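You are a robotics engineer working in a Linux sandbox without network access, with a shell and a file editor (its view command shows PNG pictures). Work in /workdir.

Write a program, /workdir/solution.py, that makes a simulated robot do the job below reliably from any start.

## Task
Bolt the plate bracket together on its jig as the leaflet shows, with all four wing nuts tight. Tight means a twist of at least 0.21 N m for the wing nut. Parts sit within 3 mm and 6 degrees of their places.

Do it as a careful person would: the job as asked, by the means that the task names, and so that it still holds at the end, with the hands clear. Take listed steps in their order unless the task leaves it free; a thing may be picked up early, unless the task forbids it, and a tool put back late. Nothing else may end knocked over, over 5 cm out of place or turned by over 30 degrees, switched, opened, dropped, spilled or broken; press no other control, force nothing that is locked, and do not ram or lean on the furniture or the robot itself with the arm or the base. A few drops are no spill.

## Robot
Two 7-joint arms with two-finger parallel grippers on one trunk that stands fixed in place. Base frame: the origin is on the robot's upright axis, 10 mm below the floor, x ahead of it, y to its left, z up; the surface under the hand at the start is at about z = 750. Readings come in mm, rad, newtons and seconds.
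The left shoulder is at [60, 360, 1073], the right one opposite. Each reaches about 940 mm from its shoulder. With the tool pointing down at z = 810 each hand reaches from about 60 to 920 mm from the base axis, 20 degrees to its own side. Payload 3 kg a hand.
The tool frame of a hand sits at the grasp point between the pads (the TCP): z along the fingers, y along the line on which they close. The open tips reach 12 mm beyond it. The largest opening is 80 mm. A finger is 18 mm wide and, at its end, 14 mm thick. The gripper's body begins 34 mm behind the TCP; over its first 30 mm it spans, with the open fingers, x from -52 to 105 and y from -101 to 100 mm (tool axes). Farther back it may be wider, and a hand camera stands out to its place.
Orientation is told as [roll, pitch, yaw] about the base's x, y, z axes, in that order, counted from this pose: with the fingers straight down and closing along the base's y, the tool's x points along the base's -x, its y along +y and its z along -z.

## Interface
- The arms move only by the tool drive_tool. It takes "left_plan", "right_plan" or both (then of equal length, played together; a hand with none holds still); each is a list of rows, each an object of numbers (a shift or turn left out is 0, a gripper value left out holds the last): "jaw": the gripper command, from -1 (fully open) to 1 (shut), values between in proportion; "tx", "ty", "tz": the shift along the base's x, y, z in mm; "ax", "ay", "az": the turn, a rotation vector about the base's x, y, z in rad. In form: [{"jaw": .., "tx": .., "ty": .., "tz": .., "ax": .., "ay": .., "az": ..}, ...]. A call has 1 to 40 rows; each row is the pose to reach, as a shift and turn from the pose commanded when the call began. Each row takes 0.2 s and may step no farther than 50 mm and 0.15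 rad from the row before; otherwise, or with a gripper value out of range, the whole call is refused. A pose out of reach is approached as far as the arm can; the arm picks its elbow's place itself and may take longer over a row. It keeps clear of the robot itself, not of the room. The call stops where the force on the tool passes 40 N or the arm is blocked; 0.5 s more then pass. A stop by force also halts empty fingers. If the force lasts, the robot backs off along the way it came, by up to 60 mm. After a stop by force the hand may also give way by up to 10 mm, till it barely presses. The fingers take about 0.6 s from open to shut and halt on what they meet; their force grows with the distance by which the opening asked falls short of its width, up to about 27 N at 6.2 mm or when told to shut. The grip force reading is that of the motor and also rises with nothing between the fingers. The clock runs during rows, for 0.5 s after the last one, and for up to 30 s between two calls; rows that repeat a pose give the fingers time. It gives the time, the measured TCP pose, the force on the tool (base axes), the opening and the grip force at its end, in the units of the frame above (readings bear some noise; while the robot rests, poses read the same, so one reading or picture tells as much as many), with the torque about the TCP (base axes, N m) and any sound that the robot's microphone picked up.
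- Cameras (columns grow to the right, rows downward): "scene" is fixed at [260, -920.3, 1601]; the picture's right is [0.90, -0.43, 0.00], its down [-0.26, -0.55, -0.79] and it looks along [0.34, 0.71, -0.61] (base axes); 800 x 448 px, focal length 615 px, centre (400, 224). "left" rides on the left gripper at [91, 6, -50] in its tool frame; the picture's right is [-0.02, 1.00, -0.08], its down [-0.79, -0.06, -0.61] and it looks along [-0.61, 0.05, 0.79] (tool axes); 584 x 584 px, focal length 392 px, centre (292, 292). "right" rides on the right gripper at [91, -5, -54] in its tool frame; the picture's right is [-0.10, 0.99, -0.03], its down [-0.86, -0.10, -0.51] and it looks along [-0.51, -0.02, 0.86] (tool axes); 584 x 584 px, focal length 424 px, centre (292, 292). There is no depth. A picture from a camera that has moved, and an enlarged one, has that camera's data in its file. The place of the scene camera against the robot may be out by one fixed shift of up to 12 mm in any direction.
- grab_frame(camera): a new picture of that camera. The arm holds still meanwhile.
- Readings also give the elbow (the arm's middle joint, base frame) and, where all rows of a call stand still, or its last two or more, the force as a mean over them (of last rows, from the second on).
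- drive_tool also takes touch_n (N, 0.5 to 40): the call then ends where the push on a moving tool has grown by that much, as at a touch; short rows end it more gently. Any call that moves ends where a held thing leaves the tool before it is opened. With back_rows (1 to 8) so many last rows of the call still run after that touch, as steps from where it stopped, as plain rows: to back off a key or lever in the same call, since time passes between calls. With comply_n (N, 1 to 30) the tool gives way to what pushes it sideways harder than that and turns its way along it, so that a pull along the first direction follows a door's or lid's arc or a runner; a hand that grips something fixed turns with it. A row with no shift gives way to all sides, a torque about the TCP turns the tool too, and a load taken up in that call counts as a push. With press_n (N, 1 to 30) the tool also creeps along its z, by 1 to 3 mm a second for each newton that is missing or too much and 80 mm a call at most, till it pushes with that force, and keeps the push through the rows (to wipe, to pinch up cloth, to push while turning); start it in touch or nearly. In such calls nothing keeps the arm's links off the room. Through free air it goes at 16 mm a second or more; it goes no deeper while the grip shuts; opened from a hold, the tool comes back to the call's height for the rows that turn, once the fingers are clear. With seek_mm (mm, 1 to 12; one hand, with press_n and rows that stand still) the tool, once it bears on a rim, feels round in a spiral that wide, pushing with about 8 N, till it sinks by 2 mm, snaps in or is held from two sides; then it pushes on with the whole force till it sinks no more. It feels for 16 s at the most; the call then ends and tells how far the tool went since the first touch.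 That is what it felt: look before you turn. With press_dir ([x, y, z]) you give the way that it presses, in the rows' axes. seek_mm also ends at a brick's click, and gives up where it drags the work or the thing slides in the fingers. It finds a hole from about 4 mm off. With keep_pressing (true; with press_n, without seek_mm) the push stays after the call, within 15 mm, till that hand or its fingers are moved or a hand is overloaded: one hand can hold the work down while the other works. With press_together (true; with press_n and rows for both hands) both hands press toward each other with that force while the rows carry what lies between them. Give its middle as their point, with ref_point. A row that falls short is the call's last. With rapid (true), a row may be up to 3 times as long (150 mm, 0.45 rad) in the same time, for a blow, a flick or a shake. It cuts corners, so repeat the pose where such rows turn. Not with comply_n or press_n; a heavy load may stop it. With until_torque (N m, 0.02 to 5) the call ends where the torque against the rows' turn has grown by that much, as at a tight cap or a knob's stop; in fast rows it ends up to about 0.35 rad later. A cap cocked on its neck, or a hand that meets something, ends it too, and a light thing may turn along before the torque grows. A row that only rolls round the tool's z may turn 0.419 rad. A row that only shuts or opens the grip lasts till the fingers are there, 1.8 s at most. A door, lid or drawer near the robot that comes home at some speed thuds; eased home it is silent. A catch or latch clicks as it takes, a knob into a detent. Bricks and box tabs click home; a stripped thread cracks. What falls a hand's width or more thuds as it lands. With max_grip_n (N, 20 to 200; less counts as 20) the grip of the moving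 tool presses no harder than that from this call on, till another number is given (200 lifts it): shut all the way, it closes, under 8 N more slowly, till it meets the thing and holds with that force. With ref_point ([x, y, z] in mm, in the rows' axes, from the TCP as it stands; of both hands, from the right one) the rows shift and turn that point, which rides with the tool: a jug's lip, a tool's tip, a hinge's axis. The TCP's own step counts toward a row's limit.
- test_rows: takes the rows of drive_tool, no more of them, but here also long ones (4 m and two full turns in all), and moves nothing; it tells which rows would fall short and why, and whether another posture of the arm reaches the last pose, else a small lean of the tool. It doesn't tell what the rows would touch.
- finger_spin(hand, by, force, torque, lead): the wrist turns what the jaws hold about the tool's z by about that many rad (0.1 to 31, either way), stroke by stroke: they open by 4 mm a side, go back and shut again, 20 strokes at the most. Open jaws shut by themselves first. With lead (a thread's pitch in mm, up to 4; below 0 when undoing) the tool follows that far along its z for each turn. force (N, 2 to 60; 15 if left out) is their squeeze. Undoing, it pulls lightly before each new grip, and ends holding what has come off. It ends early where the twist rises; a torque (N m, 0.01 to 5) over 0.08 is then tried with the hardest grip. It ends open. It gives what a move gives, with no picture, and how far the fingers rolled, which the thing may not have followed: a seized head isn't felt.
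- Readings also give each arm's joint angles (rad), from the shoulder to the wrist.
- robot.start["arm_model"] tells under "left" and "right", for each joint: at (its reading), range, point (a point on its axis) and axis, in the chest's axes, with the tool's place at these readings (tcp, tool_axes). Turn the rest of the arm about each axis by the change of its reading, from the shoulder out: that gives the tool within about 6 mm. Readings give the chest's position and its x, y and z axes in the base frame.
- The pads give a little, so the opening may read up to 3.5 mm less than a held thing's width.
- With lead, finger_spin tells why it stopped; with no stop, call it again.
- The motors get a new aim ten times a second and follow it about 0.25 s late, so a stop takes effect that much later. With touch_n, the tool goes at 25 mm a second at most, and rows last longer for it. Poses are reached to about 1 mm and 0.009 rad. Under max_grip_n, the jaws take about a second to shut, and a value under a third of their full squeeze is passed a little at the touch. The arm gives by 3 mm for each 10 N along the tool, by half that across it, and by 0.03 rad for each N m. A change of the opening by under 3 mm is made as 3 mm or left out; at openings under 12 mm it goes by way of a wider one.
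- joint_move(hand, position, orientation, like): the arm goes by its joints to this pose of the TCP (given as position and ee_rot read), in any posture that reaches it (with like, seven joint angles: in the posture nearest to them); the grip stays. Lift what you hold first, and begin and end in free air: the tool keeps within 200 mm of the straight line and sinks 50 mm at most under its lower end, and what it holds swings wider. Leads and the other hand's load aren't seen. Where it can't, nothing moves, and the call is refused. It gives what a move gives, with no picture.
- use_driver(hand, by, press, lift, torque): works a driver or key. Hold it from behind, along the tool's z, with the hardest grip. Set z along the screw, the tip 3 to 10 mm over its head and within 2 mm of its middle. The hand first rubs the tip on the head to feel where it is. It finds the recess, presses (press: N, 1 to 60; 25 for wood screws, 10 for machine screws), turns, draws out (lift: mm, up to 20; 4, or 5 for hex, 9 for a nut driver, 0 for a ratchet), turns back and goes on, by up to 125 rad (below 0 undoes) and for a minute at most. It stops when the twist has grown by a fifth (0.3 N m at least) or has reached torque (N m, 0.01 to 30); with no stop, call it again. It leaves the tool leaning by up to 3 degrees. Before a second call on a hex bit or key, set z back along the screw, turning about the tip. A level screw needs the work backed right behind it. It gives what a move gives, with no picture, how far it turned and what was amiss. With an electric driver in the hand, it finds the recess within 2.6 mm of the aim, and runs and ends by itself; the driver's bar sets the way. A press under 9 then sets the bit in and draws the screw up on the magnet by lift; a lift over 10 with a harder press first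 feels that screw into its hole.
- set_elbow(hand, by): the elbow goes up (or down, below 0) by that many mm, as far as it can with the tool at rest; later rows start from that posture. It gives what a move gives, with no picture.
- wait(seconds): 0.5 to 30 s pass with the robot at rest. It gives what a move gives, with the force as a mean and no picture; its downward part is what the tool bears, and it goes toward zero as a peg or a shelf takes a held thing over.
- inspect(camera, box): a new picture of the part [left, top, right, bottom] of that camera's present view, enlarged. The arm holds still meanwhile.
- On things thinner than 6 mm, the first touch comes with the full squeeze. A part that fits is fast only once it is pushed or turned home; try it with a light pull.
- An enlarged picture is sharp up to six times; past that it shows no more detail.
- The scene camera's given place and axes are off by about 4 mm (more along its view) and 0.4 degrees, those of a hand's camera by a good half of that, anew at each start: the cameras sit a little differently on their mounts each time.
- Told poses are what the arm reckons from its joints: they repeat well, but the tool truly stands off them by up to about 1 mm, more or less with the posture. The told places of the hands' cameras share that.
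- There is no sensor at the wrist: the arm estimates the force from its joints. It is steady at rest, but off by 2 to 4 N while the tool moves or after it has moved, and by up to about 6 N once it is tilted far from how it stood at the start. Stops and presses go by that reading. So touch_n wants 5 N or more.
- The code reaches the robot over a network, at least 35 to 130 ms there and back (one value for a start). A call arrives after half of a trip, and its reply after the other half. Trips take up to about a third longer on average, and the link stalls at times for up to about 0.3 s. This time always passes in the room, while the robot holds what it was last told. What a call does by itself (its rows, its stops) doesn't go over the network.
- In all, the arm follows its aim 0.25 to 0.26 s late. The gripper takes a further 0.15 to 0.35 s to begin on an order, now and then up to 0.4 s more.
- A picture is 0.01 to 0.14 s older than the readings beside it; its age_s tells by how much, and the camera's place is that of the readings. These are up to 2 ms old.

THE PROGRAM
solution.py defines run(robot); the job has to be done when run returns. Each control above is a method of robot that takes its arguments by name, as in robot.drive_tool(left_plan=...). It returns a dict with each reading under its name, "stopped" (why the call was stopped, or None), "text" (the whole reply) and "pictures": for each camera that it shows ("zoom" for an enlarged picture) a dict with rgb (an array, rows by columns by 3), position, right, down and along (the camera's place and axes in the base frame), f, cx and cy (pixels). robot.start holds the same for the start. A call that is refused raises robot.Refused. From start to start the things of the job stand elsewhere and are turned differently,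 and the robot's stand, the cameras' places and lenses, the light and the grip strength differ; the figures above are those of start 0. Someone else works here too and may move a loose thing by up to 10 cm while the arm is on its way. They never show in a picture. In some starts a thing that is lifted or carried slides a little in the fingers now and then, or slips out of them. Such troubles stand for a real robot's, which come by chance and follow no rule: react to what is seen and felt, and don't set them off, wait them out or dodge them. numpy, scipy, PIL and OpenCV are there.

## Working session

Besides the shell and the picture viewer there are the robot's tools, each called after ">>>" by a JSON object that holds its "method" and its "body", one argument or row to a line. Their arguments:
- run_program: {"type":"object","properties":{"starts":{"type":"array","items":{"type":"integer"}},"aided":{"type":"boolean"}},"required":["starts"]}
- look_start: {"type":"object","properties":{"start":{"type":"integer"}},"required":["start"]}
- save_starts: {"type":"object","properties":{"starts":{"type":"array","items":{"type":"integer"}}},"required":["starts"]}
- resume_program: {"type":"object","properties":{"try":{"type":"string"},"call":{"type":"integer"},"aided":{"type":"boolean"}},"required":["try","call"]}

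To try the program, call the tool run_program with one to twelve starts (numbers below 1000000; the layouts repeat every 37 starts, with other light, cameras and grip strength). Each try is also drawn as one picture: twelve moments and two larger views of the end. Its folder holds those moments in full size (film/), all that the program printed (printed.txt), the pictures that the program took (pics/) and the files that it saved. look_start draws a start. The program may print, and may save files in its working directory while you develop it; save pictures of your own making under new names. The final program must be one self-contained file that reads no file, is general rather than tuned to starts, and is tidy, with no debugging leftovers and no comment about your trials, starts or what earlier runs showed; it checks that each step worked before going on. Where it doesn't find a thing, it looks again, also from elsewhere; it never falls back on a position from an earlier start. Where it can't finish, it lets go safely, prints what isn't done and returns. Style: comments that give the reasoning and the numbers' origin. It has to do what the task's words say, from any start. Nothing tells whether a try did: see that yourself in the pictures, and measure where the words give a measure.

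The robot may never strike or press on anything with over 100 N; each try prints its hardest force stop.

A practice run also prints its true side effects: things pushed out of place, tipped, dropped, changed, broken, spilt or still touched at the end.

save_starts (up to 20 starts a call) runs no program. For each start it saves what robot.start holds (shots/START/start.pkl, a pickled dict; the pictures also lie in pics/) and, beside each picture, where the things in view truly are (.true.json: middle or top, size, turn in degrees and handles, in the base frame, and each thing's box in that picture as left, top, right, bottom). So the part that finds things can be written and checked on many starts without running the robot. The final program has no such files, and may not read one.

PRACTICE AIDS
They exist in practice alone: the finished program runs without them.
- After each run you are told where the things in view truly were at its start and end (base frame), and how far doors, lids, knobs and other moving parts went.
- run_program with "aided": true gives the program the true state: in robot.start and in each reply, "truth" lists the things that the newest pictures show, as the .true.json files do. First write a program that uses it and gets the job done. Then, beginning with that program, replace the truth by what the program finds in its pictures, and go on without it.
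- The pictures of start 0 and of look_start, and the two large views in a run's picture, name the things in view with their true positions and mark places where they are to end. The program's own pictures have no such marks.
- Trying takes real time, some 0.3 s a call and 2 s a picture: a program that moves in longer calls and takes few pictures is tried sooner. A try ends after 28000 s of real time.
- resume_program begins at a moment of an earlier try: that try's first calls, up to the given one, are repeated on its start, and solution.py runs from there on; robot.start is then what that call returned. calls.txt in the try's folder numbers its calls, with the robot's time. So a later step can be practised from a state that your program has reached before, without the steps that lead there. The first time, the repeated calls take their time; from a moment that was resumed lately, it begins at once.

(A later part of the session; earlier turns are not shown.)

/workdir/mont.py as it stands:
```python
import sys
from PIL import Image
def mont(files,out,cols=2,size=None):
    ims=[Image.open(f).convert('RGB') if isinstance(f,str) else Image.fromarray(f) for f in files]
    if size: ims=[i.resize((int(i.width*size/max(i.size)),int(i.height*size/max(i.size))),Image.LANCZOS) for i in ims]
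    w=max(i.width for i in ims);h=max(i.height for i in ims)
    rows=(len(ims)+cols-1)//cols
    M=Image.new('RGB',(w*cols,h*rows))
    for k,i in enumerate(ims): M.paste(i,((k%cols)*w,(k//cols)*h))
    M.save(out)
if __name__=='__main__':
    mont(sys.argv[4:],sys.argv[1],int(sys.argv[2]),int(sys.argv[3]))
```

```bash
cd /workdir && cat src/i_job.py src/j_run.py
```

```text
# ---------------------------------------------------------------------------
# Handling the parts.
# ---------------------------------------------------------------------------

TOUCH = 8.0  # N; the force estimate drifts by up to 4 N in a move
STRADDLE = 14.0  # an opening just wider than a nut's hub
BACKLASH = 26 * DEG  # fingers that straddle the wings turn so far before their edges meet them
TWIST = 0.45  # N m; the task asks for 0.21, and the estimate is off by up to 0.2


def seated(kind, pose, seat):
    """Whether a part is on its seat; a nut may be anywhere on its bolt's end."""
    off = inverse(seat) @ pose
    return (np.linalg.norm(off[:2, 3]) < 2.5 and -2 < off[2, 3] < (7 if kind is NUT else 2)
            and abs(off[2, 2]) > np.cos((2 if kind in SHEETS else 5) * DEG)
            and (kind not in SHEETS or abs(off[1, 0]) < 2 * DEG))


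class Fitter(Lookout):
    def lower(self, arm, pose, guarded=14.0):
        """Go down to a pose, feeling for a touch on the last part. Gives by how much it fell short."""
        above = shift(0, 0, guarded) @ pose
        if arm.aim[2, 3] > above[2, 3] + 1 and (stopped := arm.drive([above], stride=25, rest=1)):
            raise Setback(f"the {arm.side} arm was stopped on its way down: {stopped}")
        # The force estimate may jump by itself; only a real touch comes again at the same height.
        height = np.inf
        while arm.pose[2, 3] < height - 1 and arm.pose[2, 3] > pose[2, 3] + 0.7:
            height = arm.pose[2, 3]
            if not arm.drive([pose], stride=5, rest=1, touch_n=TOUCH) or self.lost(arm):
                break
        return arm.pose[2, 3] - pose[2, 3]

    def rise(self, arm):
        """Straight up, slowly while the fingers are beside other things."""
        top = self.aloft(arm, arm.aim)
        steps = [shift(0, 0, lift) @ arm.aim for lift in (3, 9, 20) if arm.aim[2, 3] + lift < top[2, 3]]
        if stopped := arm.drive(steps + [top], stride=25, rest=1):
            raise Setback(f"the {arm.side} arm was stopped on its way up: {stopped}")
        if np.abs(arm.error(top) / AIM_STEP).max() > 1.7:  # a search for a hole leaves the commanded pose elsewhere
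            arm.aim = arm.pose

    @staticmethod
    def lost(arm):
        return arm.load and arm.width < arm.grip.width - 4.5  # the pads give by up to 3.5 mm

    def pick(self, part, grip):
        arm, name = grip.arm, part.kind.name
        part.failed_grips.append(grip.tool)  # so that a second try is made another way
        self.travel(arm, grip.tool, grip.opening)
        # Someone may have moved the part while the arm was on its way.
        view = self.close_up(arm, apply(part.pose, part.shape.corners), 10)
        pose, support = fit([view], part.shape, part.pose, (1, 1, 1, 0.02, 0.02, 0.02), 1.5)
        if support < HINTED or np.linalg.norm(apply(pose, part.shape.middle) - part.middle) > 2:
            raise Setback(f"the {name} isn't as it was seen")
        if self.lower(arm, grip.tool) > 2.5:
            raise Setback(f"the fingers met something on their way to the {name}")
        arm.set_opening(0)
        if not -4 < arm.width - grip.width < 1.5:
            arm.set_opening(grip.opening)
            raise Setback(f"the fingers didn't take the {name} as planned")
        hold = inverse(arm.pose) @ part.pose
        hold[1, 3] -= apply(hold, part.shape.middle)[1]  # the fingers have centred it
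        arm.load, arm.grip, arm.hold = part, grip, hold
        self.rise(arm)

    def check_hold(self, arm, also=()):
        """See how the part sits in the fingers. Gives the picture and how far (mm) it has slid."""
        part = arm.load
        if self.lost(arm):
            raise Setback(f"the {part.kind.name} has slipped")
        view = arm.look(np.vstack([apply(arm.pose @ arm.hold, part.shape.corners), *also]), 7)
        # In the tool's frame: the pads leave a part free to slide along them and to swing between them.
        inner = view.seen_from(arm.pose)
        hold, support = fit([inner], part.shape, arm.hold, (0.4, 0.4, 0.5, 0.02, 0.03, 0.1), 1.2)
        if support < 0.65:
            guesses = [about((0, 0, 6), turn(0, angle, 0)) @ arm.hold for angle in np.linspace(-0.4, 0.4, 17)]
            other = search([inner], part.shape, guesses, grid(8, 0.7, (0, 2)), (2, 0.4, 2, 0.05, 0.1, 0.2), 0.7, 8)
            if other[1] > support + 0.08:
                hold, support = other
        if support < HINTED:
            raise Setback(f"the {part.kind.name} isn't seen in the fingers")
        slid = np.linalg.norm((hold - arm.hold)[:3, 3]) + 20 * np.linalg.norm((hold - arm.hold)[:3, 2])
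        arm.hold = hold
        return view, slid

    def let_go(self, arm):
        arm.load.pose = arm.pose @ arm.hold
        arm.set_opening(max(16, arm.grip.width + 2 * PLAY))
        arm.load = None
        self.rise(arm)

    def set_down(self, planner, arm, use):
        """Set the held part down at a free place, and see how it comes to rest."""
        part, guarded = arm.load, 14
        for step in range(2):  # plan again once it is known how the part sits in the fingers
            tool = planner.release(arm.grip, arm.hold, use)[1]
            if tool is None and use == STAND:
                return self.set_down(planner, arm, SHIFT)
            tool = arm.grip.tool if tool is None else tool
            if step == 0 or np.abs(arm.error(self.aloft(arm, tool)) / AIM_STEP).max() > 5:
                self.travel(arm, tool)
            if step == 0:
                try:
                    self.check_hold(arm)
                except Setback:  # however it hangs there, the touch tells when it is down
                    guarded = 45
        self.lower(arm, tool, guarded)
        self.let_go(arm)
        part.staged, part.failed_grips = True, []
        if part.kind not in SHEETS:
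            seen = self.bench.identify(arm.look(part.middle, 40), part.middle, [part.kind])
            if not seen:
                self.bench.strike(part)
                raise Setback(f"the {part.kind.name} isn't where it was let go")
            self.bench.settle(part, seen.pose)
            part.eye = seen.eye

    def seat_for(self, arm, seat):
        """A seat's pose as this arm reckons it: on a socket, or on the line through all four."""
        y, z = seat[1:3, 3]
        if y in arm.stations:
            return arm.stations[y] @ shift(0, 0, z)
        stations = max((other.stations for other in (arm, *self.arms)), key=len)
        slope, middle = np.polyfit(list(stations), [pose[:3, 3] for pose in stations.values()], 1)
        return shift(middle) @ turn(0, 0, heading(slope) - np.pi / 2) @ seat

    def line_up(self, planner, arm):
        """Bring the part 2.5 mm over the socket or the bolts. Gives how far it then has to go down."""
        kind = arm.load.kind
        tool = planner.release(arm.grip, arm.hold, FIT)[1]
        if tool is None:
            raise Setback(f"the {kind.name} can't be fitted as it is held")
        seat = self.seat_for(arm, planner.seat)
        planned = inverse(self.bench.board @ planner.seat) @ tool @ arm.hold
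        entry = (SOCKET_TOP if kind is BOLT else SOCKET_FLOOR + BOLT_LENGTH) - planner.seat[2, 3] - planned[2, 3]
        self.travel(arm, tool)
        if kind is BOLT and (stopped := arm.drive([shift(0, 0, entry + 14) @ tool], stride=25, rest=2)):
            raise Setback(f"the {arm.side} arm was stopped over the socket: {stopped}")
        if kind in SHEETS:
            self.check_hold(arm)
        else:
            # In one picture of both, the camera's errors cancel.
            shape = {BOLT: SOCKET, NUT: BOLT_IN_WASHER}.get(kind, BOLT_TIP)
            guess = seat @ shift(0, 0, (0 if kind is BOLT else SOCKET_FLOOR) - planner.seat[2, 3])
            view, slid = self.check_hold(arm, [apply(guess, shape.corners)])
            if slid > 2.5:  # one picture can't tell well how far it slid along the line of sight
                raise Setback(f"the {kind.name} has slid in the fingers")
            view.screens.append((kind.shape, arm.pose @ arm.hold))
            pose, support = search([view], shape, [guess], grid(2, 0.4), (0.7, 0.7, 0.3, 1e-3, 1e-3, 1e-3), 0.5)
            if support > HINTED:
                seat = shift(pose[:3, 3] - guess[:3, 3]) @ seat
        tool = within_reach(arm, seat @ planned @ inverse(arm.hold))[1]
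        tool[:3, 3] += (seat @ planned)[:3, 3] - (tool @ arm.hold)[:3, 3]
        if not np.isfinite(arm.strain(tool) + crowding(planner.relief, tool, tool[None, :3, 3])):
            raise Setback(f"the {kind.name} can't be fitted as it is held")
        if stopped := arm.settle_at(shift(0, 0, entry + 2.5) @ tool):
            raise Setback(f"the {arm.side} arm was stopped over the jig: {stopped}")
        return entry + 2.5

    def insert(self, arm, way):
        """Lower the lined-up part by that many mm, feeling for the hole if it bears on a rim."""
        kind, goal = arm.load.kind, shift(0, 0, -way) @ arm.aim
        # A bolt's head on the socket's rim yields only a few newtons before it is at depth: aim lower.
        deeper = shift(0, 0, -1.5 if kind is BOLT else 0)
        for seek in (False, True):
            if not seek or arm.drive([arm.aim], rest=2, press_n=6, seek_mm=2.5):
                self.lower(arm, deeper @ placed(arm.aim, np.r_[arm.aim[:2, 3], goal[2, 3]]), way + 10)
            # What is 4 mm down its bolts slides the rest of the way by itself.
            if self.lost(arm) or arm.pose[2, 3] - goal[2, 3] < max(1.5, way - 6.5):
                return self.let_go(arm)
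        raise Setback(f"the {kind.name} didn't go down onto its seat")

    def start_nut(self, arm, seat):
        """Press the lined-up nut onto its bolt and turn it as far as the wrist goes, then spin
        it down to a turn or two short of its seat. A nut that clamps the light bracket before
        the others are on would let the hand tip it off their bolts."""
        nut = arm.load
        arm.drive([shift(0, 0, -4) @ arm.aim], stride=1, rest=1)  # 0.7 mm of lead-in; the rest gives 2.5 N
        angle = np.ptp(arm.roll_range) - 1.4
        arm.spin(angle, PITCH * angle / (2 * np.pi), 0.3)
        self.let_go(arm)
        nut.pose = placed(nut.pose, apply(seat, (0, 0, 4.9)))
        for _ in range(7):
            if self.stroke(arm, nut, seat, 0.4):
                break

    def stroke(self, arm, nut, seat, step):
        """Turn a nut on by half a turn, in rows of that many rad. Open fingers push against
        its wings: pinched by their tips, it would slip at 0.2 N m. Gives whether it is tight."""
        def over_wings(roll):
            middle = np.r_[seat[:2, 3], max(nut.pose[2, 3], seat[2, 3]) + NUT.height + 3]
            tool = within_reach(arm, arm.posed(middle + FINGERTIP * UP, roll=roll))[1]
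            tool = placed(tool, middle) @ shift(0, 0, -FINGERTIP)
            return tool @ turn(0, 0, wrap(heading(tool[:3, 0]) - heading(nut.pose[:3, 0]), np.pi))

        tool = over_wings(arm.wound_back + 0.2 - np.pi / 2)
        if np.linalg.norm((tool - arm.aim)[:2, 3]) > 3:
            self.travel(arm, tool, STRADDLE)
        arm.spin(arm.roll - arm.attitude(tool)[1], opening=STRADDLE)
        view = arm.look(apply(nut.pose, NUT.shape.corners), 10)
        guesses = [placed(yaw @ half, nut.pose[:3, 3]) for yaw in YAWS[:12] for half in (np.eye(4), turn(0, 0, 0.13))]
        pose, support = search([view], NUT.shape, guesses, grid(3, 0.6), (1, 1, 0.5, 0.02, 0.02, 0.1), 0.6)
        if support < HINTED:
            raise Setback("the wing nut isn't seen on its bolt")
        nut.pose = placed(turn(0, 0, heading(pose[:3, 0])), nut.pose[:3, 3])
        tool = over_wings(min(arm.attitude(tool)[1], arm.roll_range[1] - 0.35 - np.pi / 2))
        if stopped := arm.settle_at(shift(0, 0, -9.5) @ tool, [tool, shift(0, 0, -4) @ tool]):  # 2 mm short of the hub
            raise Setback(f"the {arm.side} arm was stopped beside a wing nut: {stopped}")
        before = arm.roll
        tight = self.wrench(arm, max(before - np.pi - BACKLASH, arm.roll_range[0] + 0.4), step)
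        turned = max(0, before - arm.roll - BACKLASH)
        nut.pose = shift(0, 0, -PITCH * turned / (2 * np.pi)) @ nut.pose @ turn(0, 0, -turned)
        eased = arm.aim @ turn(0, 0, -0.27)
        if arm.drive([eased, shift(0, 0, 10) @ eased], STRADDLE + 6, stride=5):  # the call ends as the wings come free
            arm.drive([shift(0, 0, 10) @ eased], STRADDLE + 6, stride=5)
        return tight

    @staticmethod
    def wrench(arm, end, step):
        """Roll on to an end, or till the nut bears the twist with the arm at rest. The twist grows
        by only 0.004 N m a degree, and it dips as the jaws give and close again: so go on in steps."""
        arm.idle_torques.append(arm.torque[2])
        arm.spin(arm.roll - end, 0, step, until_torque=TWIST)
        while not (tight := arm.torque[2] - np.mean(arm.idle_torques) > TWIST) and arm.roll > end + 0.05:
            before = arm.roll
            if (stopped := arm.spin(0.1)) and arm.roll > before - 0.01:
                raise Setback(f"the {arm.side} arm was stopped turning a wing nut: {stopped}")
        return tight

    def fit(self, planner, arm):
        """Fit the held part. If one picture doesn't show it on its seat, it stays among the loose ones."""
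        part, seat = arm.load, self.seat_for(arm, planner.seat)
        way = self.line_up(planner, arm)
        part.staged = True
        if part.kind is NUT:
            return self.start_nut(arm, seat)
        self.insert(arm, way)
        part.pose = seat @ turn(0, 0, heading((inverse(seat) @ part.pose)[:3, 0]))
        view = self.close_up(arm, apply(part.pose, part.shape.corners), 10)
        pose, support = fit([view], part.shape, part.pose, (0.5, 0.5, 3, 0.05, 0.05, 0.05), 3)
        if support > SEEN and seated(part.kind, pose, seat):
            self.note_fitted(part, planner.seat)

    def note_fitted(self, part, seat):
        part.seat = seat
        self.bench.loose.remove(part)
        self.bench.fitted.append(part)


# ---------------------------------------------------------------------------
# The job.
# ---------------------------------------------------------------------------

def steps():
    """The leaflet's steps: each part's kind and its seat in the board's frame."""
    for y in STATIONS:
        yield BOLT, shift(0, y, SOCKET_FLOOR)
    z = SOCKET_TOP
    for kind in (PLATE, LINER, SPACER, PLATE, WASHER, NUT):
        for y in (0,) if kind in SHEETS else STATIONS:
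            yield kind, shift(0, y, z)
        z += kind.height


class Job(Fitter):
    def __init__(self, robot):
        super().__init__(robot)
        self.troubles = (Setback, robot.Refused)
        self.tight = []
        self.touched = None  # a part that the fingers may have pushed

    def open_steps(self):
        return [(kind, seat) for kind, seat in steps()
                if not any(np.array_equal(part.seat, seat) for part in self.bench.fitted)]

    def arm_at(self, seat):
        """The nearest arm that has measured a seat."""
        arms = [arm for arm in self.arms if seat[1, 3] in arm.stations or len(arm.stations) == len(STATIONS)]
        return min(arms, key=lambda arm: np.linalg.norm(apply(self.bench.board, seat[:3, 3]) - arm.shoulder))

    def plan(self, part, arms, others=None):
        """A planner for a part and its best move: a part that isn't wanted now is only shifted."""
        kind, seat = self.open_steps()[0]
        planner = Planner(self.bench, self.arms, part, seat, others)
        return planner, planner.move(arms, (FIT, STAND, SHIFT) if part.kind is kind else (SHIFT,))

    def candidates(self, kind):
        """Groups of parts that may be moved next, the most urgent first: what has fallen
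        onto the jig, the parts of the wanted kind, and what keeps the fingers from those."""
        loose = self.bench.loose
        wanted = [part for part in loose if part.kind is kind]
        yield [part for part in loose if self.bench.on_jig(part) and part.kind in SHEETS]
        yield [part for part in loose if self.bench.on_jig(part)]
        yield [part for part in wanted if part.staged]
        yield wanted
        for part in wanted:
            if self.plan(part, self.arms, self.bench.fitted)[1].grip:
                gaps = {other: np.linalg.norm(apply(other.pose, other.shape.points) - part.middle, axis=1).min()
                        for other in loose if other is not part}
                yield from ([other] for other in sorted(gaps, key=gaps.get) if gaps[other] < 60)

    def choose(self, kind, seat):
        """The part to look at closely and move next, and the arm for that."""
        for parts in self.candidates(kind):
            for part in parts:
                if part.kind is kind and np.linalg.norm((part.pose - self.bench.board @ seat)[:3, 3]) < 8:
                    return part, self.arm_at(seat)
            moves = [move for move in (self.plan(part, self.arms)[1] for part in parts) if move.grip]
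            if moves:
                move = min(moves, key=lambda move: move.cost + np.linalg.norm((move.part.pose - self.bench.board)[:2, 3]) / 999)
                return move.part, move.grip.arm
            for part in parts:
                if part.eye is not None:  # a closer look may still show a way to take it
                    return part, self.nearest_arm(part.middle)
        for part in [part for part in self.bench.loose if part.kind is kind]:
            self.bench.strike(part)  # so that it is looked for afresh
        raise Setback(f"no {kind.name} was found that can be taken")

    def advance(self):
        """Make one move toward the first open step: find a part, measure it, and fit it or set it down."""
        bench, (kind, seat) = self.bench, self.open_steps()[0]
        if self.touched in bench.loose:
            with contextlib.suppress(Setback):
                self.locate(self.nearest_arm(self.touched.middle), self.touched)
        self.touched = None
        if not (bench.searched and any(part.kind is kind for part in bench.loose)):
            near = bench.last_loss
            self.survey(SHEETS, near)
            self.survey(SMALL_PARTS, near)
            bench.last_loss, bench.searched = near, True
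        part, arm = self.choose(kind, seat)
        self.locate(arm, part)
        if part.kind is kind and seated(kind, part.pose, self.seat_for(arm, seat)):
            return self.note_fitted(part, seat)
        planner, move = self.plan(part, [arm])
        if move.grip is None:
            raise Setback(f"the {part.kind.name} can't be taken as it lies")
        self.touched = part
        self.pick(part, move.grip)
        self.touched = None
        if move.use == FIT:
            return self.fit(planner, arm)
        return self.set_down(planner, arm, move.use)

    def empty_hands(self):
        """After a setback: lift the hand clear and set down what it holds."""
        for arm in list(self.out):
            part = arm.load
            if part and arm.width < 1:
                part.pose, arm.load = arm.pose @ arm.hold, None
                seat = self.bench.board @ self.open_steps()[0][1]
                if np.linalg.norm((part.pose - seat)[:2, 3]) < 3:  # it may have fallen into place
                    part.pose = seat
                else:
                    self.bench.strike(part)
            self.rise(arm)
            if arm.load:
                self.set_down(Planner(self.bench, self.arms, part, self.open_steps()[0][1]), arm, SHIFT)

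    def check_stack(self):
        """See that what can be knocked off the jig is still in place: the bolts till a plate
        is on them, and the nuts. What has come off counts as lost."""
        fitted = self.bench.fitted
        for part in [part for part in fitted if part.kind is NUT or len(fitted) <= BOLT.count]:
            arm = self.arm_at(part.seat)
            pose = self.measure(arm, part.shape, part.pose, (3, 3, 2, 0.05, 0.05, 1.2 if part.kind is NUT else 0.2), part)
            if pose is not None and seated(part.kind, pose, self.seat_for(arm, part.seat)):
                part.pose = pose
            else:
                self.bench.strike(part)

    def slack_nuts(self):
        return [part for part in self.bench.fitted if part.kind is NUT and part not in self.tight]

    def tighten(self):
        """Tighten the next nut, from the middle outward. From its bolt's tip that takes six turns."""
        nut = min(self.slack_nuts(), key=lambda part: abs(part.seat[1, 3]))
        arm = self.arm_at(nut.seat)
        for _ in range(16):
            if self.stroke(arm, nut, self.seat_for(arm, nut.seat), 0.3):
                self.tight.append(nut)
                return
        raise Setback("a wing nut doesn't come tight")

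    def work_left(self):
        return len(self.open_steps()) + NUT.count - sum(nut in self.bench.fitted for nut in self.tight)

    def persist(self, action, tries, done=lambda: True):
        """Repeat an action till it is done, recovering from its setbacks."""
        troubled = near_jig = False
        for _ in range(tries):
            try:
                if troubled:
                    self.empty_hands()
                if near_jig:
                    self.check_stack()
                troubled = near_jig = False
                action()
                if done():
                    return
            except self.troubles as trouble:
                print(f"Trying again: {trouble}.")
                troubled = True
                near_jig |= any(np.linalg.norm((arm.pose - self.bench.board)[:2, 3]) < 100 for arm in self.out)
        raise Setback("too many tries have failed")

    def work(self):
        self.persist(self.find_bench, 3)
        for _ in range(3):
            while left := self.work_left():
                self.persist(lambda: self.advance() if self.open_steps() else self.tighten(), 14,
                             lambda: self.work_left() < left)
            self.persist(self.check_stack, 3)
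            if not self.work_left():
                return
        raise Setback("the wing nuts don't stay on")

    def withdraw(self):
        self.empty_hands()
        for arm in list(self.out):
            self.park(arm)


def run(robot):
    job = Job(robot)
    try:
        job.work()
        print("The bracket is bolted together, with all four wing nuts tight.")
    except Setback as setback:
        unfitted = collections.Counter(kind.name for kind, _ in job.open_steps())
        print(f"Not finished: {setback}. Parts still to fit: {dict(unfitted)}. Wing nuts tight: {len(job.tight)} of 4.")
    for _ in range(3):
        with contextlib.suppress(*job.troubles):
            job.withdraw()
            break
```

```bash
cd /workdir && cat zdebug.py lg tr dev.py ed.py; ls runs | tail -15
```

```text
# ---- development aids (not part of the final program) ----
import pickle, time, traceback, builtins, base64, zlib
np.set_printoptions(suppress=True, linewidth=220, precision=2)
class D: job=None; depth=0; n=0; calls=0; t0=time.time(); sim=0; log=None; last=None; views=[]; stop=None; drop={}; seed=0; loaded=None; fuse=0; state=None
def log(*a):
    if D.log is None: D.log=open('log.txt','w')
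    builtins.print('%4d %6.1f'%(D.calls,D.sim),'  '*D.depth,*a,file=D.log,flush=True)
def print(*a):
    log('!!',*a)
    if not a[0].startswith('Trying'): builtins.print('[%d]'%D.calls,*a)
def bd(p):
    q=inverse(D.job.bench.board)@p
    return '%s t%.1f y%.1f'%(q[:3,3],tilt(q)/DEG,heading(q[:,0])/DEG)
def tl(arm,p):
    l,r=arm.attitude(p);return '%s %s lean%.0f roll%.0f'%(arm.side[0].upper(),apply(inverse(D.job.bench.board),p[:3,3]),np.linalg.norm(l)/DEG,r/DEG)
def dbg(v,items,name=''):
    im=v.rgb.copy()
    for sh,pose in items:
        P,s,o=v.edge_offsets(sh,pose,0.3)
        for p,k in zip(v.project(P),o):
            cv2.circle(im,(int((p[0]-.5)*16),int((p[1]-.5)*16)),28,(0,255,0) if abs(k)<max(.22,.9*v.pixel_size(pose[:3,3])) else (255,0,0),-1,cv2.LINE_AA,4)
    cv2.putText(im,f'{v.call} {name}',(5,28),0,1,(255,0,255),2);cv2.imwrite(f'd{v.call:04d}.jpg',im[...,::-1])
class Spy:
    def __init__(s,r): D.rng=np.random.default_rng(int(abs(r.start['left_position'][0]*1000+sum(p['f'] for p in r.start['pictures'].values())*77))+D.seed);s.r=r;s.start=r.start;s.Refused=r.Refused
    def __getattr__(s,n):
        def f(**k):
            key='left_plan' if 'left_plan' in k else 'right_plan';arm=D.job and D.job.arms[key=='right_plan'];r=None
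            if n=='drive_tool' and arm.load and set(k)=={key} and arm.width>1 and 'jaw' not in k[key][0]:
                if D.loaded is not arm.grip: D.loaded=arm.grip;D.fuse=D.rng.integers(3,32) if D.rng.random()<D.drop.get(arm.load.kind.name,0) else 9999
                if D.fuse<len(k[key]) and 'start_nut' not in [e.name for e in traceback.extract_stack()]:
                    rows=k[key][:D.fuse+3];rows[max(0,D.fuse-2)]['jaw']=1-max(arm.width+12,20)/40;D.calls+=2;D.fuse=9999
                    s.r.drive_tool(**{key:rows});r=s.r.drive_tool(**{key:[{'jaw':1},{'jaw':1}]});r['stopped']='INJECTED'
                D.fuse-=len(k[key])
            if r is None: D.calls+=1;r=getattr(s.r,n)(**k)
            D.sim=r.get('time_s',D.sim)
            opts={a:b for a,b in k.items() if not a.endswith('_plan')}
            if n not in ('inspect','grab_frame') and (set(opts)-{'touch_n'} or r['stopped'] or 'sound' in r['text']):
                side=k.get('hand') or ('left' if 'left_plan' in k else 'right')
                log('.',n,opts,'F',r.get(side+'_wrist_force'),'T',r.get(side+'_torque'),'w',r.get(side+'_width'),'at',apply(inverse(D.job.bench.board),r.get(side+'_position',[0,0,0])),[l[:110] for l in r['text'].split('\n') if not l.startswith(('left_','right_','chest','time_s')) and 'joints allow' not in l] or '')
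            return r
        return f
def spy(cls,name,after=None,before=None):
    f=getattr(cls,name)
    def g(*a,**k):
        if before: log(name,before(*a,**k))
        D.depth+=1;t=time.process_time()
        try: r=f(*a,**k)
        finally: D.depth-=1
        if after:
            s=after(r,*a,**k)
            if s is not None: log(name,'->',s,'(%.1fs)'%(time.process_time()-t))
        return r
    setattr(cls,name,g)
_fit=fit
def fit(views,shape,guess,doubt,reach=2.0):
    r=_fit(views,shape,guess,doubt,reach)
    for v in views:
        if hasattr(v,'fits') and (len(views)>1 or r[1]>v.fits.get(id(shape),(0,0,-1))[2]): v.fits[id(shape)]=(shape,v.base@inverse(v.pose)@r[0],r[1])
    return r
def flush(keep=0):
    while len(D.views)>keep:
        v=D.views.pop(0);F=sorted(v.fits.values(),key=lambda e:-e[2]);v.screens=v.screens[:2]
        dbg(v,[e[:2] for k,e in enumerate(F) if k==0 or e[2]>.5],' '.join('%.2f'%e[2] for e in F))
        POSES[v.call]=(v.focal,v.centre,v.pose,[p for s,p in v.screens],[e[1] for e in F])
POSES={}
def _look(v,*a):
    v.call=D.calls;v.fits={};v.base=v.pose;D.views.append(v);flush(5)
def sup(): return [round(float(e[2]),2) for e in D.views[-1].fits.values()]
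def mv(m): return 'none' if m.grip is None else '%s %s at %s cost %.2f grip %.2f %s'%(m.use,m.part.kind.name,bd(m.part.pose),m.cost,m.grip.cost,tl(m.grip.arm,m.grip.tool))
def _hold(s,arm,*a): D.hold=arm.hold;return 'w %.1f'%arm.width
spy(Arm,'look',_look)
spy(Arm,'settle_at',lambda r,a,p,*v:'%s %s'%(a.error(p)[:3],a.error(p)[3:]/DEG))
spy(Bench,'identify',lambda r,b,v,p,k:'%s %s %s'%(apply(inverse(b.board),p),r and r.kind.name+' '+bd(r.pose),sup()))
spy(Bench,'identify_sheet',lambda r,*a:r and '%s %s %.2f'%(r.kind.name,bd(r.pose),r.support))
spy(Planner,'move',lambda r,*a:mv(r))
spy(Lookout,'measure',lambda r,s,arm,*a,**k:'%s %s %s'%(arm.side,None if r is None else bd(r),sup()))
spy(Lookout,'calibrate',lambda r,s,arm,*a:'%s %s %s'%(r,arm.correction[:3,3],rotvec(arm.correction)*1000))
spy(Lookout,'survey',lambda r,s,*a:[k.name for k in s.bench.missing(SHEETS+SMALL_PARTS)],lambda *a:'')
spy(Fitter,'pick',lambda r,s,p,g:'w %.1f hold %s'%(g.arm.width,g.arm.hold[:3,3]),lambda s,p,g:'')
spy(Fitter,'check_hold',lambda r,s,arm,*a:'%s %s %s'%(apply(arm.hold,arm.load.shape.middle)-apply(D.hold,arm.load.shape.middle),rotvec(arm.hold@inverse(D.hold))/DEG,sup()),_hold)
spy(Fitter,'lower',lambda r,s,arm,p,*a:'%.2f %s'%(r,tl(arm,p)))
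spy(Fitter,'line_up',lambda r,s,pl,arm:'part at %s %s'%(bd(arm.pose@arm.hold),sup()))
spy(Fitter,'fit',lambda r,*a:'%s %s'%([bd(e[1]) for e in D.views[-1].fits.values()],sup()))
spy(Fitter,'stroke',lambda r,s,arm,nut,*a:'%s seen %s %s now %s'%(r,[bd(e[1]) for e in D.views[-1].fits.values()],sup(),bd(nut.pose)))
spy(Fitter,'note_fitted',lambda r,s,p,seat:'%s %d real %.0f'%(p.kind.name,len(s.bench.fitted),time.time()-D.t0))
_drive=Arm.drive
def drive(arm,poses,*a,**k):
    s=arm.aim;r=_drive(arm,poses,*a,**k);e=arm.error(poses[-1]);B=inverse(D.job.bench.board)
    if not hasattr(D,'trace'): D.trace=open('trace.txt','w')
    builtins.print(D.calls,'%.1f'%D.sim,arm.side[0],'at',apply(B,arm.pose[:3,3]).round(1),'r%.0f'%(arm.attitude(arm.pose)[1]/DEG),'step',(poses[-1]-s)[:3,3].round(1),'err',e[:3].round(1),(e[3:]/DEG).round(1),'F',arm.force,arm.torque[2],'w',arm.width,'q',arm.joints.round(1),'STOP' if r else '',file=D.trace,flush=True)
    return r
Arm.drive=drive
KINDS={k.name:k for k in SHEETS+SMALL_PARTS}
def snapshot(j):
    b=j.bench;P=lambda L:[(p.kind.name,p.pose,p.support,(p.staged,p.seat)) for p in L]
    return dict(board=b.board,leaflet=b.fixtures[1][1],loose=P(b.loose),fitted=P(b.fitted),arms=[(a.correction,a.stations,a.aim,a.mount,a in j.out) for a in j.arms])
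def restore(j,s):
    j.bench=Bench(s['board'],s['leaflet'])
    for key in ('loose','fitted'):
        for n,pose,su,st in s[key]:
            p=Part(KINDS[n],pose,su);p.staged,p.seat=st if isinstance(st,tuple) else (st,list(_steps())[len(j.bench.fitted)][1] if key=='fitted' else None);getattr(j.bench,key).append(p)
    j.out=set();j.bench.searched=True
    for a,e in zip(j.arms,s['arms']):
        a.correction,a.stations,a.aim,a.mount,o=e
        a.easy_posture=[0.2,-0.1,0.1,2.2,0,1,0.3]
        if o: j.out.add(a)
STATES={}
def _choose(j,kind=NUT,seat=np.eye(4)):
    STATES[D.calls]=snapshot(j)
    if D.stop and D.stop(j,kind,seat): raise SystemExit
    return '%s %s'%(kind.name,seat[1:3,3])
spy(Job,'choose',None,_choose)
spy(Job,'tighten',None,_choose)
spy(Job,'check_stack',None,lambda *a:'')
spy(Job,'__init__',lambda r,j,*a:setattr(D,'job',j))
_run=run;_steps=steps
def run(robot):
    global steps
    if D.state:
        s=pickle.loads(zlib.decompress(base64.b64decode(D.state)));D.calls=s['call']
        Fitter.find_bench=lambda j:restore(j,s)
    try: _run(Spy(robot))
    except SystemExit: pass
    except Exception: print(traceback.format_exc()[-330:])
    flush();pickle.dump((STATES,POSES),open('states.pkl','wb'))
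    print('fitted',len(D.job.bench.fitted),'real %.0f'%(time.time()-D.t0))
#!/bin/bash
# lg RUN START FROM TO [grep -v pattern]
awk -v a=$3 -v b=$4 '$1>=a&&$1<=b' /workdir/runs/$1_start$2/log.txt | grep -v "settle_at\|joint_move\|check_hold w\| pick $\|${5:-XXXX}" | sed -E 's/np.float64//g; s/ \([0-9.]+s\)$//; s/^ *([0-9]+) +[0-9.]+ /\1 /; s/ +/ /g; s/\[ /[/g; s/(\.[0-9])[0-9]+ /\1 /g; s/; the commanded pose.*//; s/drive_tool //' | cut -c1-${W:-170}
#!/bin/bash
awk -v a=$3 -v b=$4 '$1>=a&&$1<=b' /workdir/runs/$1_start$2/trace.txt | sed -E "s/step \[[^]]*\] //; ${Q:-s/ q \[.*\]//;} s/ +/ /g; s/\[ /[/g"
from scipy.spatial import cKDTree
import glob,pickle,sys,json,time
exec(''.join(open(f).read() for f in sorted(glob.glob('/workdir/src/[a-y]_*.py'))))
from mont import mont
np.set_printoptions(suppress=True,linewidth=200,precision=3)
def draw(v,items,im=None):
    im=v.rgb.copy() if im is None else im
    for sh,pose in items:
        P,s,o=v.edge_offsets(sh,pose,0.3)
        for p,k in zip(v.project(P),o):
            cv2.circle(im,(int((p[0]-.5)*16),int((p[1]-.5)*16)),20,(0,255,0) if abs(k)<max(.22,.9*v.pixel_size(pose[:3,3])) else (255,0,0),-1,cv2.LINE_AA,4)
    return im
def plan_view(v,c,half,s=15,grid=5,frame=np.eye(4)):
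    g=(np.arange(2*half*s)+.5)/s-half
    X,Y=np.meshgrid(g,-g)
    im=sample(v.rgb,v.project(apply(shift(c)@frame,np.stack([X,Y,0*X],-1))))
    ov=im.copy()
    if grid:
      for k in range(-(half//grid)*grid,half+1,grid):
        i=int((k+half)*s);cv2.line(ov,(i,0),(i,9999),(255,0,0));cv2.line(ov,(0,i),(9999,i),(255,0,0))
      im=cv2.addWeighted(im,.7,ov,.3,0)
      for k in range(-(half//grid)*grid,half+1,grid):
        i=int((k+half)*s);cv2.putText(im,str(k),(i,10),0,.35,(255,255,0));cv2.putText(im,str(-k),(0,i),0,.35,(255,255,0))
    return im
def fitdims(views,make,x,pose,doubt,its=4,reach=0.5):
    x=np.array(x,float)
    pose,s=fit(views,make(x),pose,doubt,2.0)
    for it in range(its):
        sh=make(x);pose,s=fit(views,sh,pose,doubt,0.8)
        A=[];B=[]
        alts=[make(x+0.002*e) for e in np.eye(len(x))]
        for v in views:
            P,S,O=edge_equations(v,sh,pose,reach)
            Pl=apply(inverse(pose),P)
            cols=[np.sum(((al.points[cKDTree(al.points).query(Pl)[1]]-Pl)@pose[:3,:3].T).clip(-.004,.004)*S,1)/0.002 for al in alts]
            A.append(np.c_[S,np.cross(P-pose[:3,3],S),np.array(cols).T]);B.append(O)
        A=np.vstack(A);B=np.concatenate(B)
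        d=np.linalg.solve(A.T@A+np.diag(1/np.r_[doubt,np.ones(len(x))]**2),A.T@B)
        x+=d[6:];pose=shift(d[:3])@about(pose[:3,3],turn(d[3:6]))@pose
    return x,pose,s
def mkview(t):
    return View(*t[:4],[(FINGER,p) for p in t[4]])
def load(n,run='010'):
    B,VS=pickle.load(open(f'runs/{run}_start{n}/V.pkl','rb'));return B,{k:mkview(t) for k,t in VS.items()}
import os
KINDS={k.name:k for k in SHEETS+SMALL_PARTS}
class Run:
    def __init__(s,name):
        s.dir=glob.glob(f'/workdir/runs/{name}')[0];s.S,s.P=pickle.load(open(s.dir+'/states.pkl','rb'))
        s.files=sorted(glob.glob(s.dir+'/pics/*zoom*.png')+glob.glob(s.dir+'/pics/*zoom*.jpg'),key=lambda f:int(os.path.basename(f).split('_')[0]));s.calls=sorted(s.P)
    def view(s,c):
        f,ce,p,fi,_=s.P[c]
        return mkview((cv2.imread(s.files[s.calls.index(c)])[...,::-1].copy(),f,ce,p,fi))
    def bench(s,c):
        st=s.S[max(k for k in s.S if k<=c) if c>=min(s.S) else min(s.S)];b=Bench(st['board'],st['leaflet'])
        for key in ('loose','fitted'):
            for n,pose,su,sg in st[key]:
                p=Part(KINDS[n],pose,su);p.staged=sg[0] if isinstance(sg,tuple) else sg;getattr(b,key).append(p)
        s.B=b;return b
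    def bd(s,p):
        q=inverse(s.B.board)@p
        return '%s t%.1f y%.1f'%(q[:3,3].round(1),tilt(q)/DEG,heading(q[:,2] if tilt(q)>1 else q[:,0])/DEG)
def arms(n=0):
    class R: start=pickle.load(open(f'/workdir/shots/{n}/start.pkl','rb'))
    A=[Arm(R,'left'),Arm(R,'right')]
    for a in A: a.stations=dict.fromkeys(STATIONS)
    return A
def rep(f,*pairs):
    f='/workdir/'+(f if '.' in f else 'src/'+f+'.py');s=open(f).read()
    for a,b in zip(pairs[::2],pairs[1::2]):
        assert s.count(a)==1,(s.count(a),a)
        s=s.replace(a,b)
    open(f,'w').write(s)
def cut(f,a,b,new):
    """replace from a up to (not including) b"""
    f='/workdir/'+(f if '.' in f else 'src/'+f+'.py');s=open(f).read()
    assert s.count(a)==1,(s.count(a),a)
    i=s.index(a);j=s.index(b,i+1) if b else len(s)
    open(f,'w').write(s[:i]+new+s[j:])
025_start50
026_start37
027_start37
028_start75
028_start76
028_start77
028_start78
028_start81
028_start82
028_start86
028_start87
028_start88
028_start89
028_start90
028_start91
```

```bash
cd /workdir && ls runs/028_start78; tail -5 runs/028_start78/log.txt | cut -c1-250; tail -5 runs/028_start78/printed.txt; tail -5 runs/028_start78/calls.txt | cut -c1-200; echo ----; grep -n '!!\|INJECTED' runs/028_start88/log.txt | cut -c1-200 | head -60
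```

```text
calls.txt
d0003.jpg
d0005.jpg
d0007.jpg
d0009.jpg
d0011.jpg
d0013.jpg
d0015.jpg
d0017.jpg
d0019.jpg
d0021.jpg
d0023.jpg
d0025.jpg
d0027.jpg
d0029.jpg
d0031.jpg
d0033.jpg
d0035.jpg
d0037.jpg
d0041.jpg
d0043.jpg
d0045.jpg
d0047.jpg
d0049.jpg
d0051.jpg
d0053.jpg
d0054.jpg
d0055.jpg
d0056.jpg
d0057.jpg
d0058.jpg
d0059.jpg
d0061.jpg
d0062.jpg
film
film.png
log.txt
pics
printed.txt
solution.py
trace.txt
  59  107.7    identify -> [-193.05 -307.41    8.01] wing nut [-206.51 -320.28    6.64] t89.3 y178.3 [0.31, 0.49, 0.22, 0.85] (1.7s)
  62  121.5    identify -> [-217.75 -376.59    8.01] spacer [-214.06 -381.17    0.2 ] t0.1 y-0.6 [0.19, 0.95, 0.85, 0.28] (1.8s)
  67  131.9    identify -> [  94.42 -188.49    8.1 ] spacer [  79.77 -189.89    0.06] t0.2 y-2.2 [0.25, 0.97, 0.68, 0.29] (3.1s)
  68  131.9    identify -> [ -38.61 -179.49    8.04] bolt [ -31.46 -176.27    0.05] t0.1 y12.2 [0.89, 0.26, 0.22, 0.35] (3.1s)
  69  131.9    identify -> [  95.65 -125.87    8.08] None [0.49, 0.38, 0.18, 0.23] (4.8s)
66 131.9 s inspect
67 132.2 s inspect
68 135.5 s inspect
69 144.7 s inspect
70 153.6 s drive_tool
----
47: 121  244.0  !! Trying again: the left arm was stopped on its way: INJECTED.
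51: 127  259.5  !! Trying again: no bolt is where one was seen.
80: 166  342.2  !! Trying again: the right arm was stopped on its way down: INJECTED.
114: 207  422.1  !! Trying again: the right arm was stopped over the socket: INJECTED.
119: 216  436.5  !! Trying again: no bolt is where one was seen.
184: 310  624.4  !! Trying again: the left arm was stopped on its way: INJECTED.
190: 325  663.3  !! Trying again: no bolt is where one was seen.
208: 358  733.1  !! Trying again: the left arm was stopped on its way up: INJECTED.
316: 503 1020.2  !! Trying again: the fingers didn't take the spacer as planned.
458: 668 1327.2  !! Trying again: the right arm was stopped on its way: INJECTED.
547: 783 1589.4  !! Trying again: the fingers didn't take the wing nut as planned.
556: 798 1614.9  !! Trying again: the fingers didn't take the wing nut as planned.
565: 813 1640.5  !! Trying again: the fingers didn't take the wing nut as planned.
574: 828 1666.2  !! Trying again: the fingers didn't take the wing nut as planned.
583: 843 1692.0  !! Trying again: the fingers didn't take the wing nut as planned.
605: 876 1765.8  !! Trying again: the right arm was stopped on its way: INJECTED.
638: 920 1846.8  !! Trying again: no wing nut is where one was seen.
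685: 993 2052.1  !! Trying again: the wing nut has slid in the fingers.
687: 995 2057.2  !! Trying again: the left arm was stopped on its way: stopped in row 13 (left hand): the held thing left the tool; the commanded pose is now the measured one.
727:1050 2238.8  !! Trying again: no wing nut is where one was seen.
757:1085 2347.6  !! Trying again: no wing nut is where one was seen.
758:1085 2347.6  !! Not finished: too many tries have failed. Parts still to fit: {'wing nut': 4}. Wing nuts tight: 0 of 4.
760:1088 2359.4  !! fitted 15 real 3202
```

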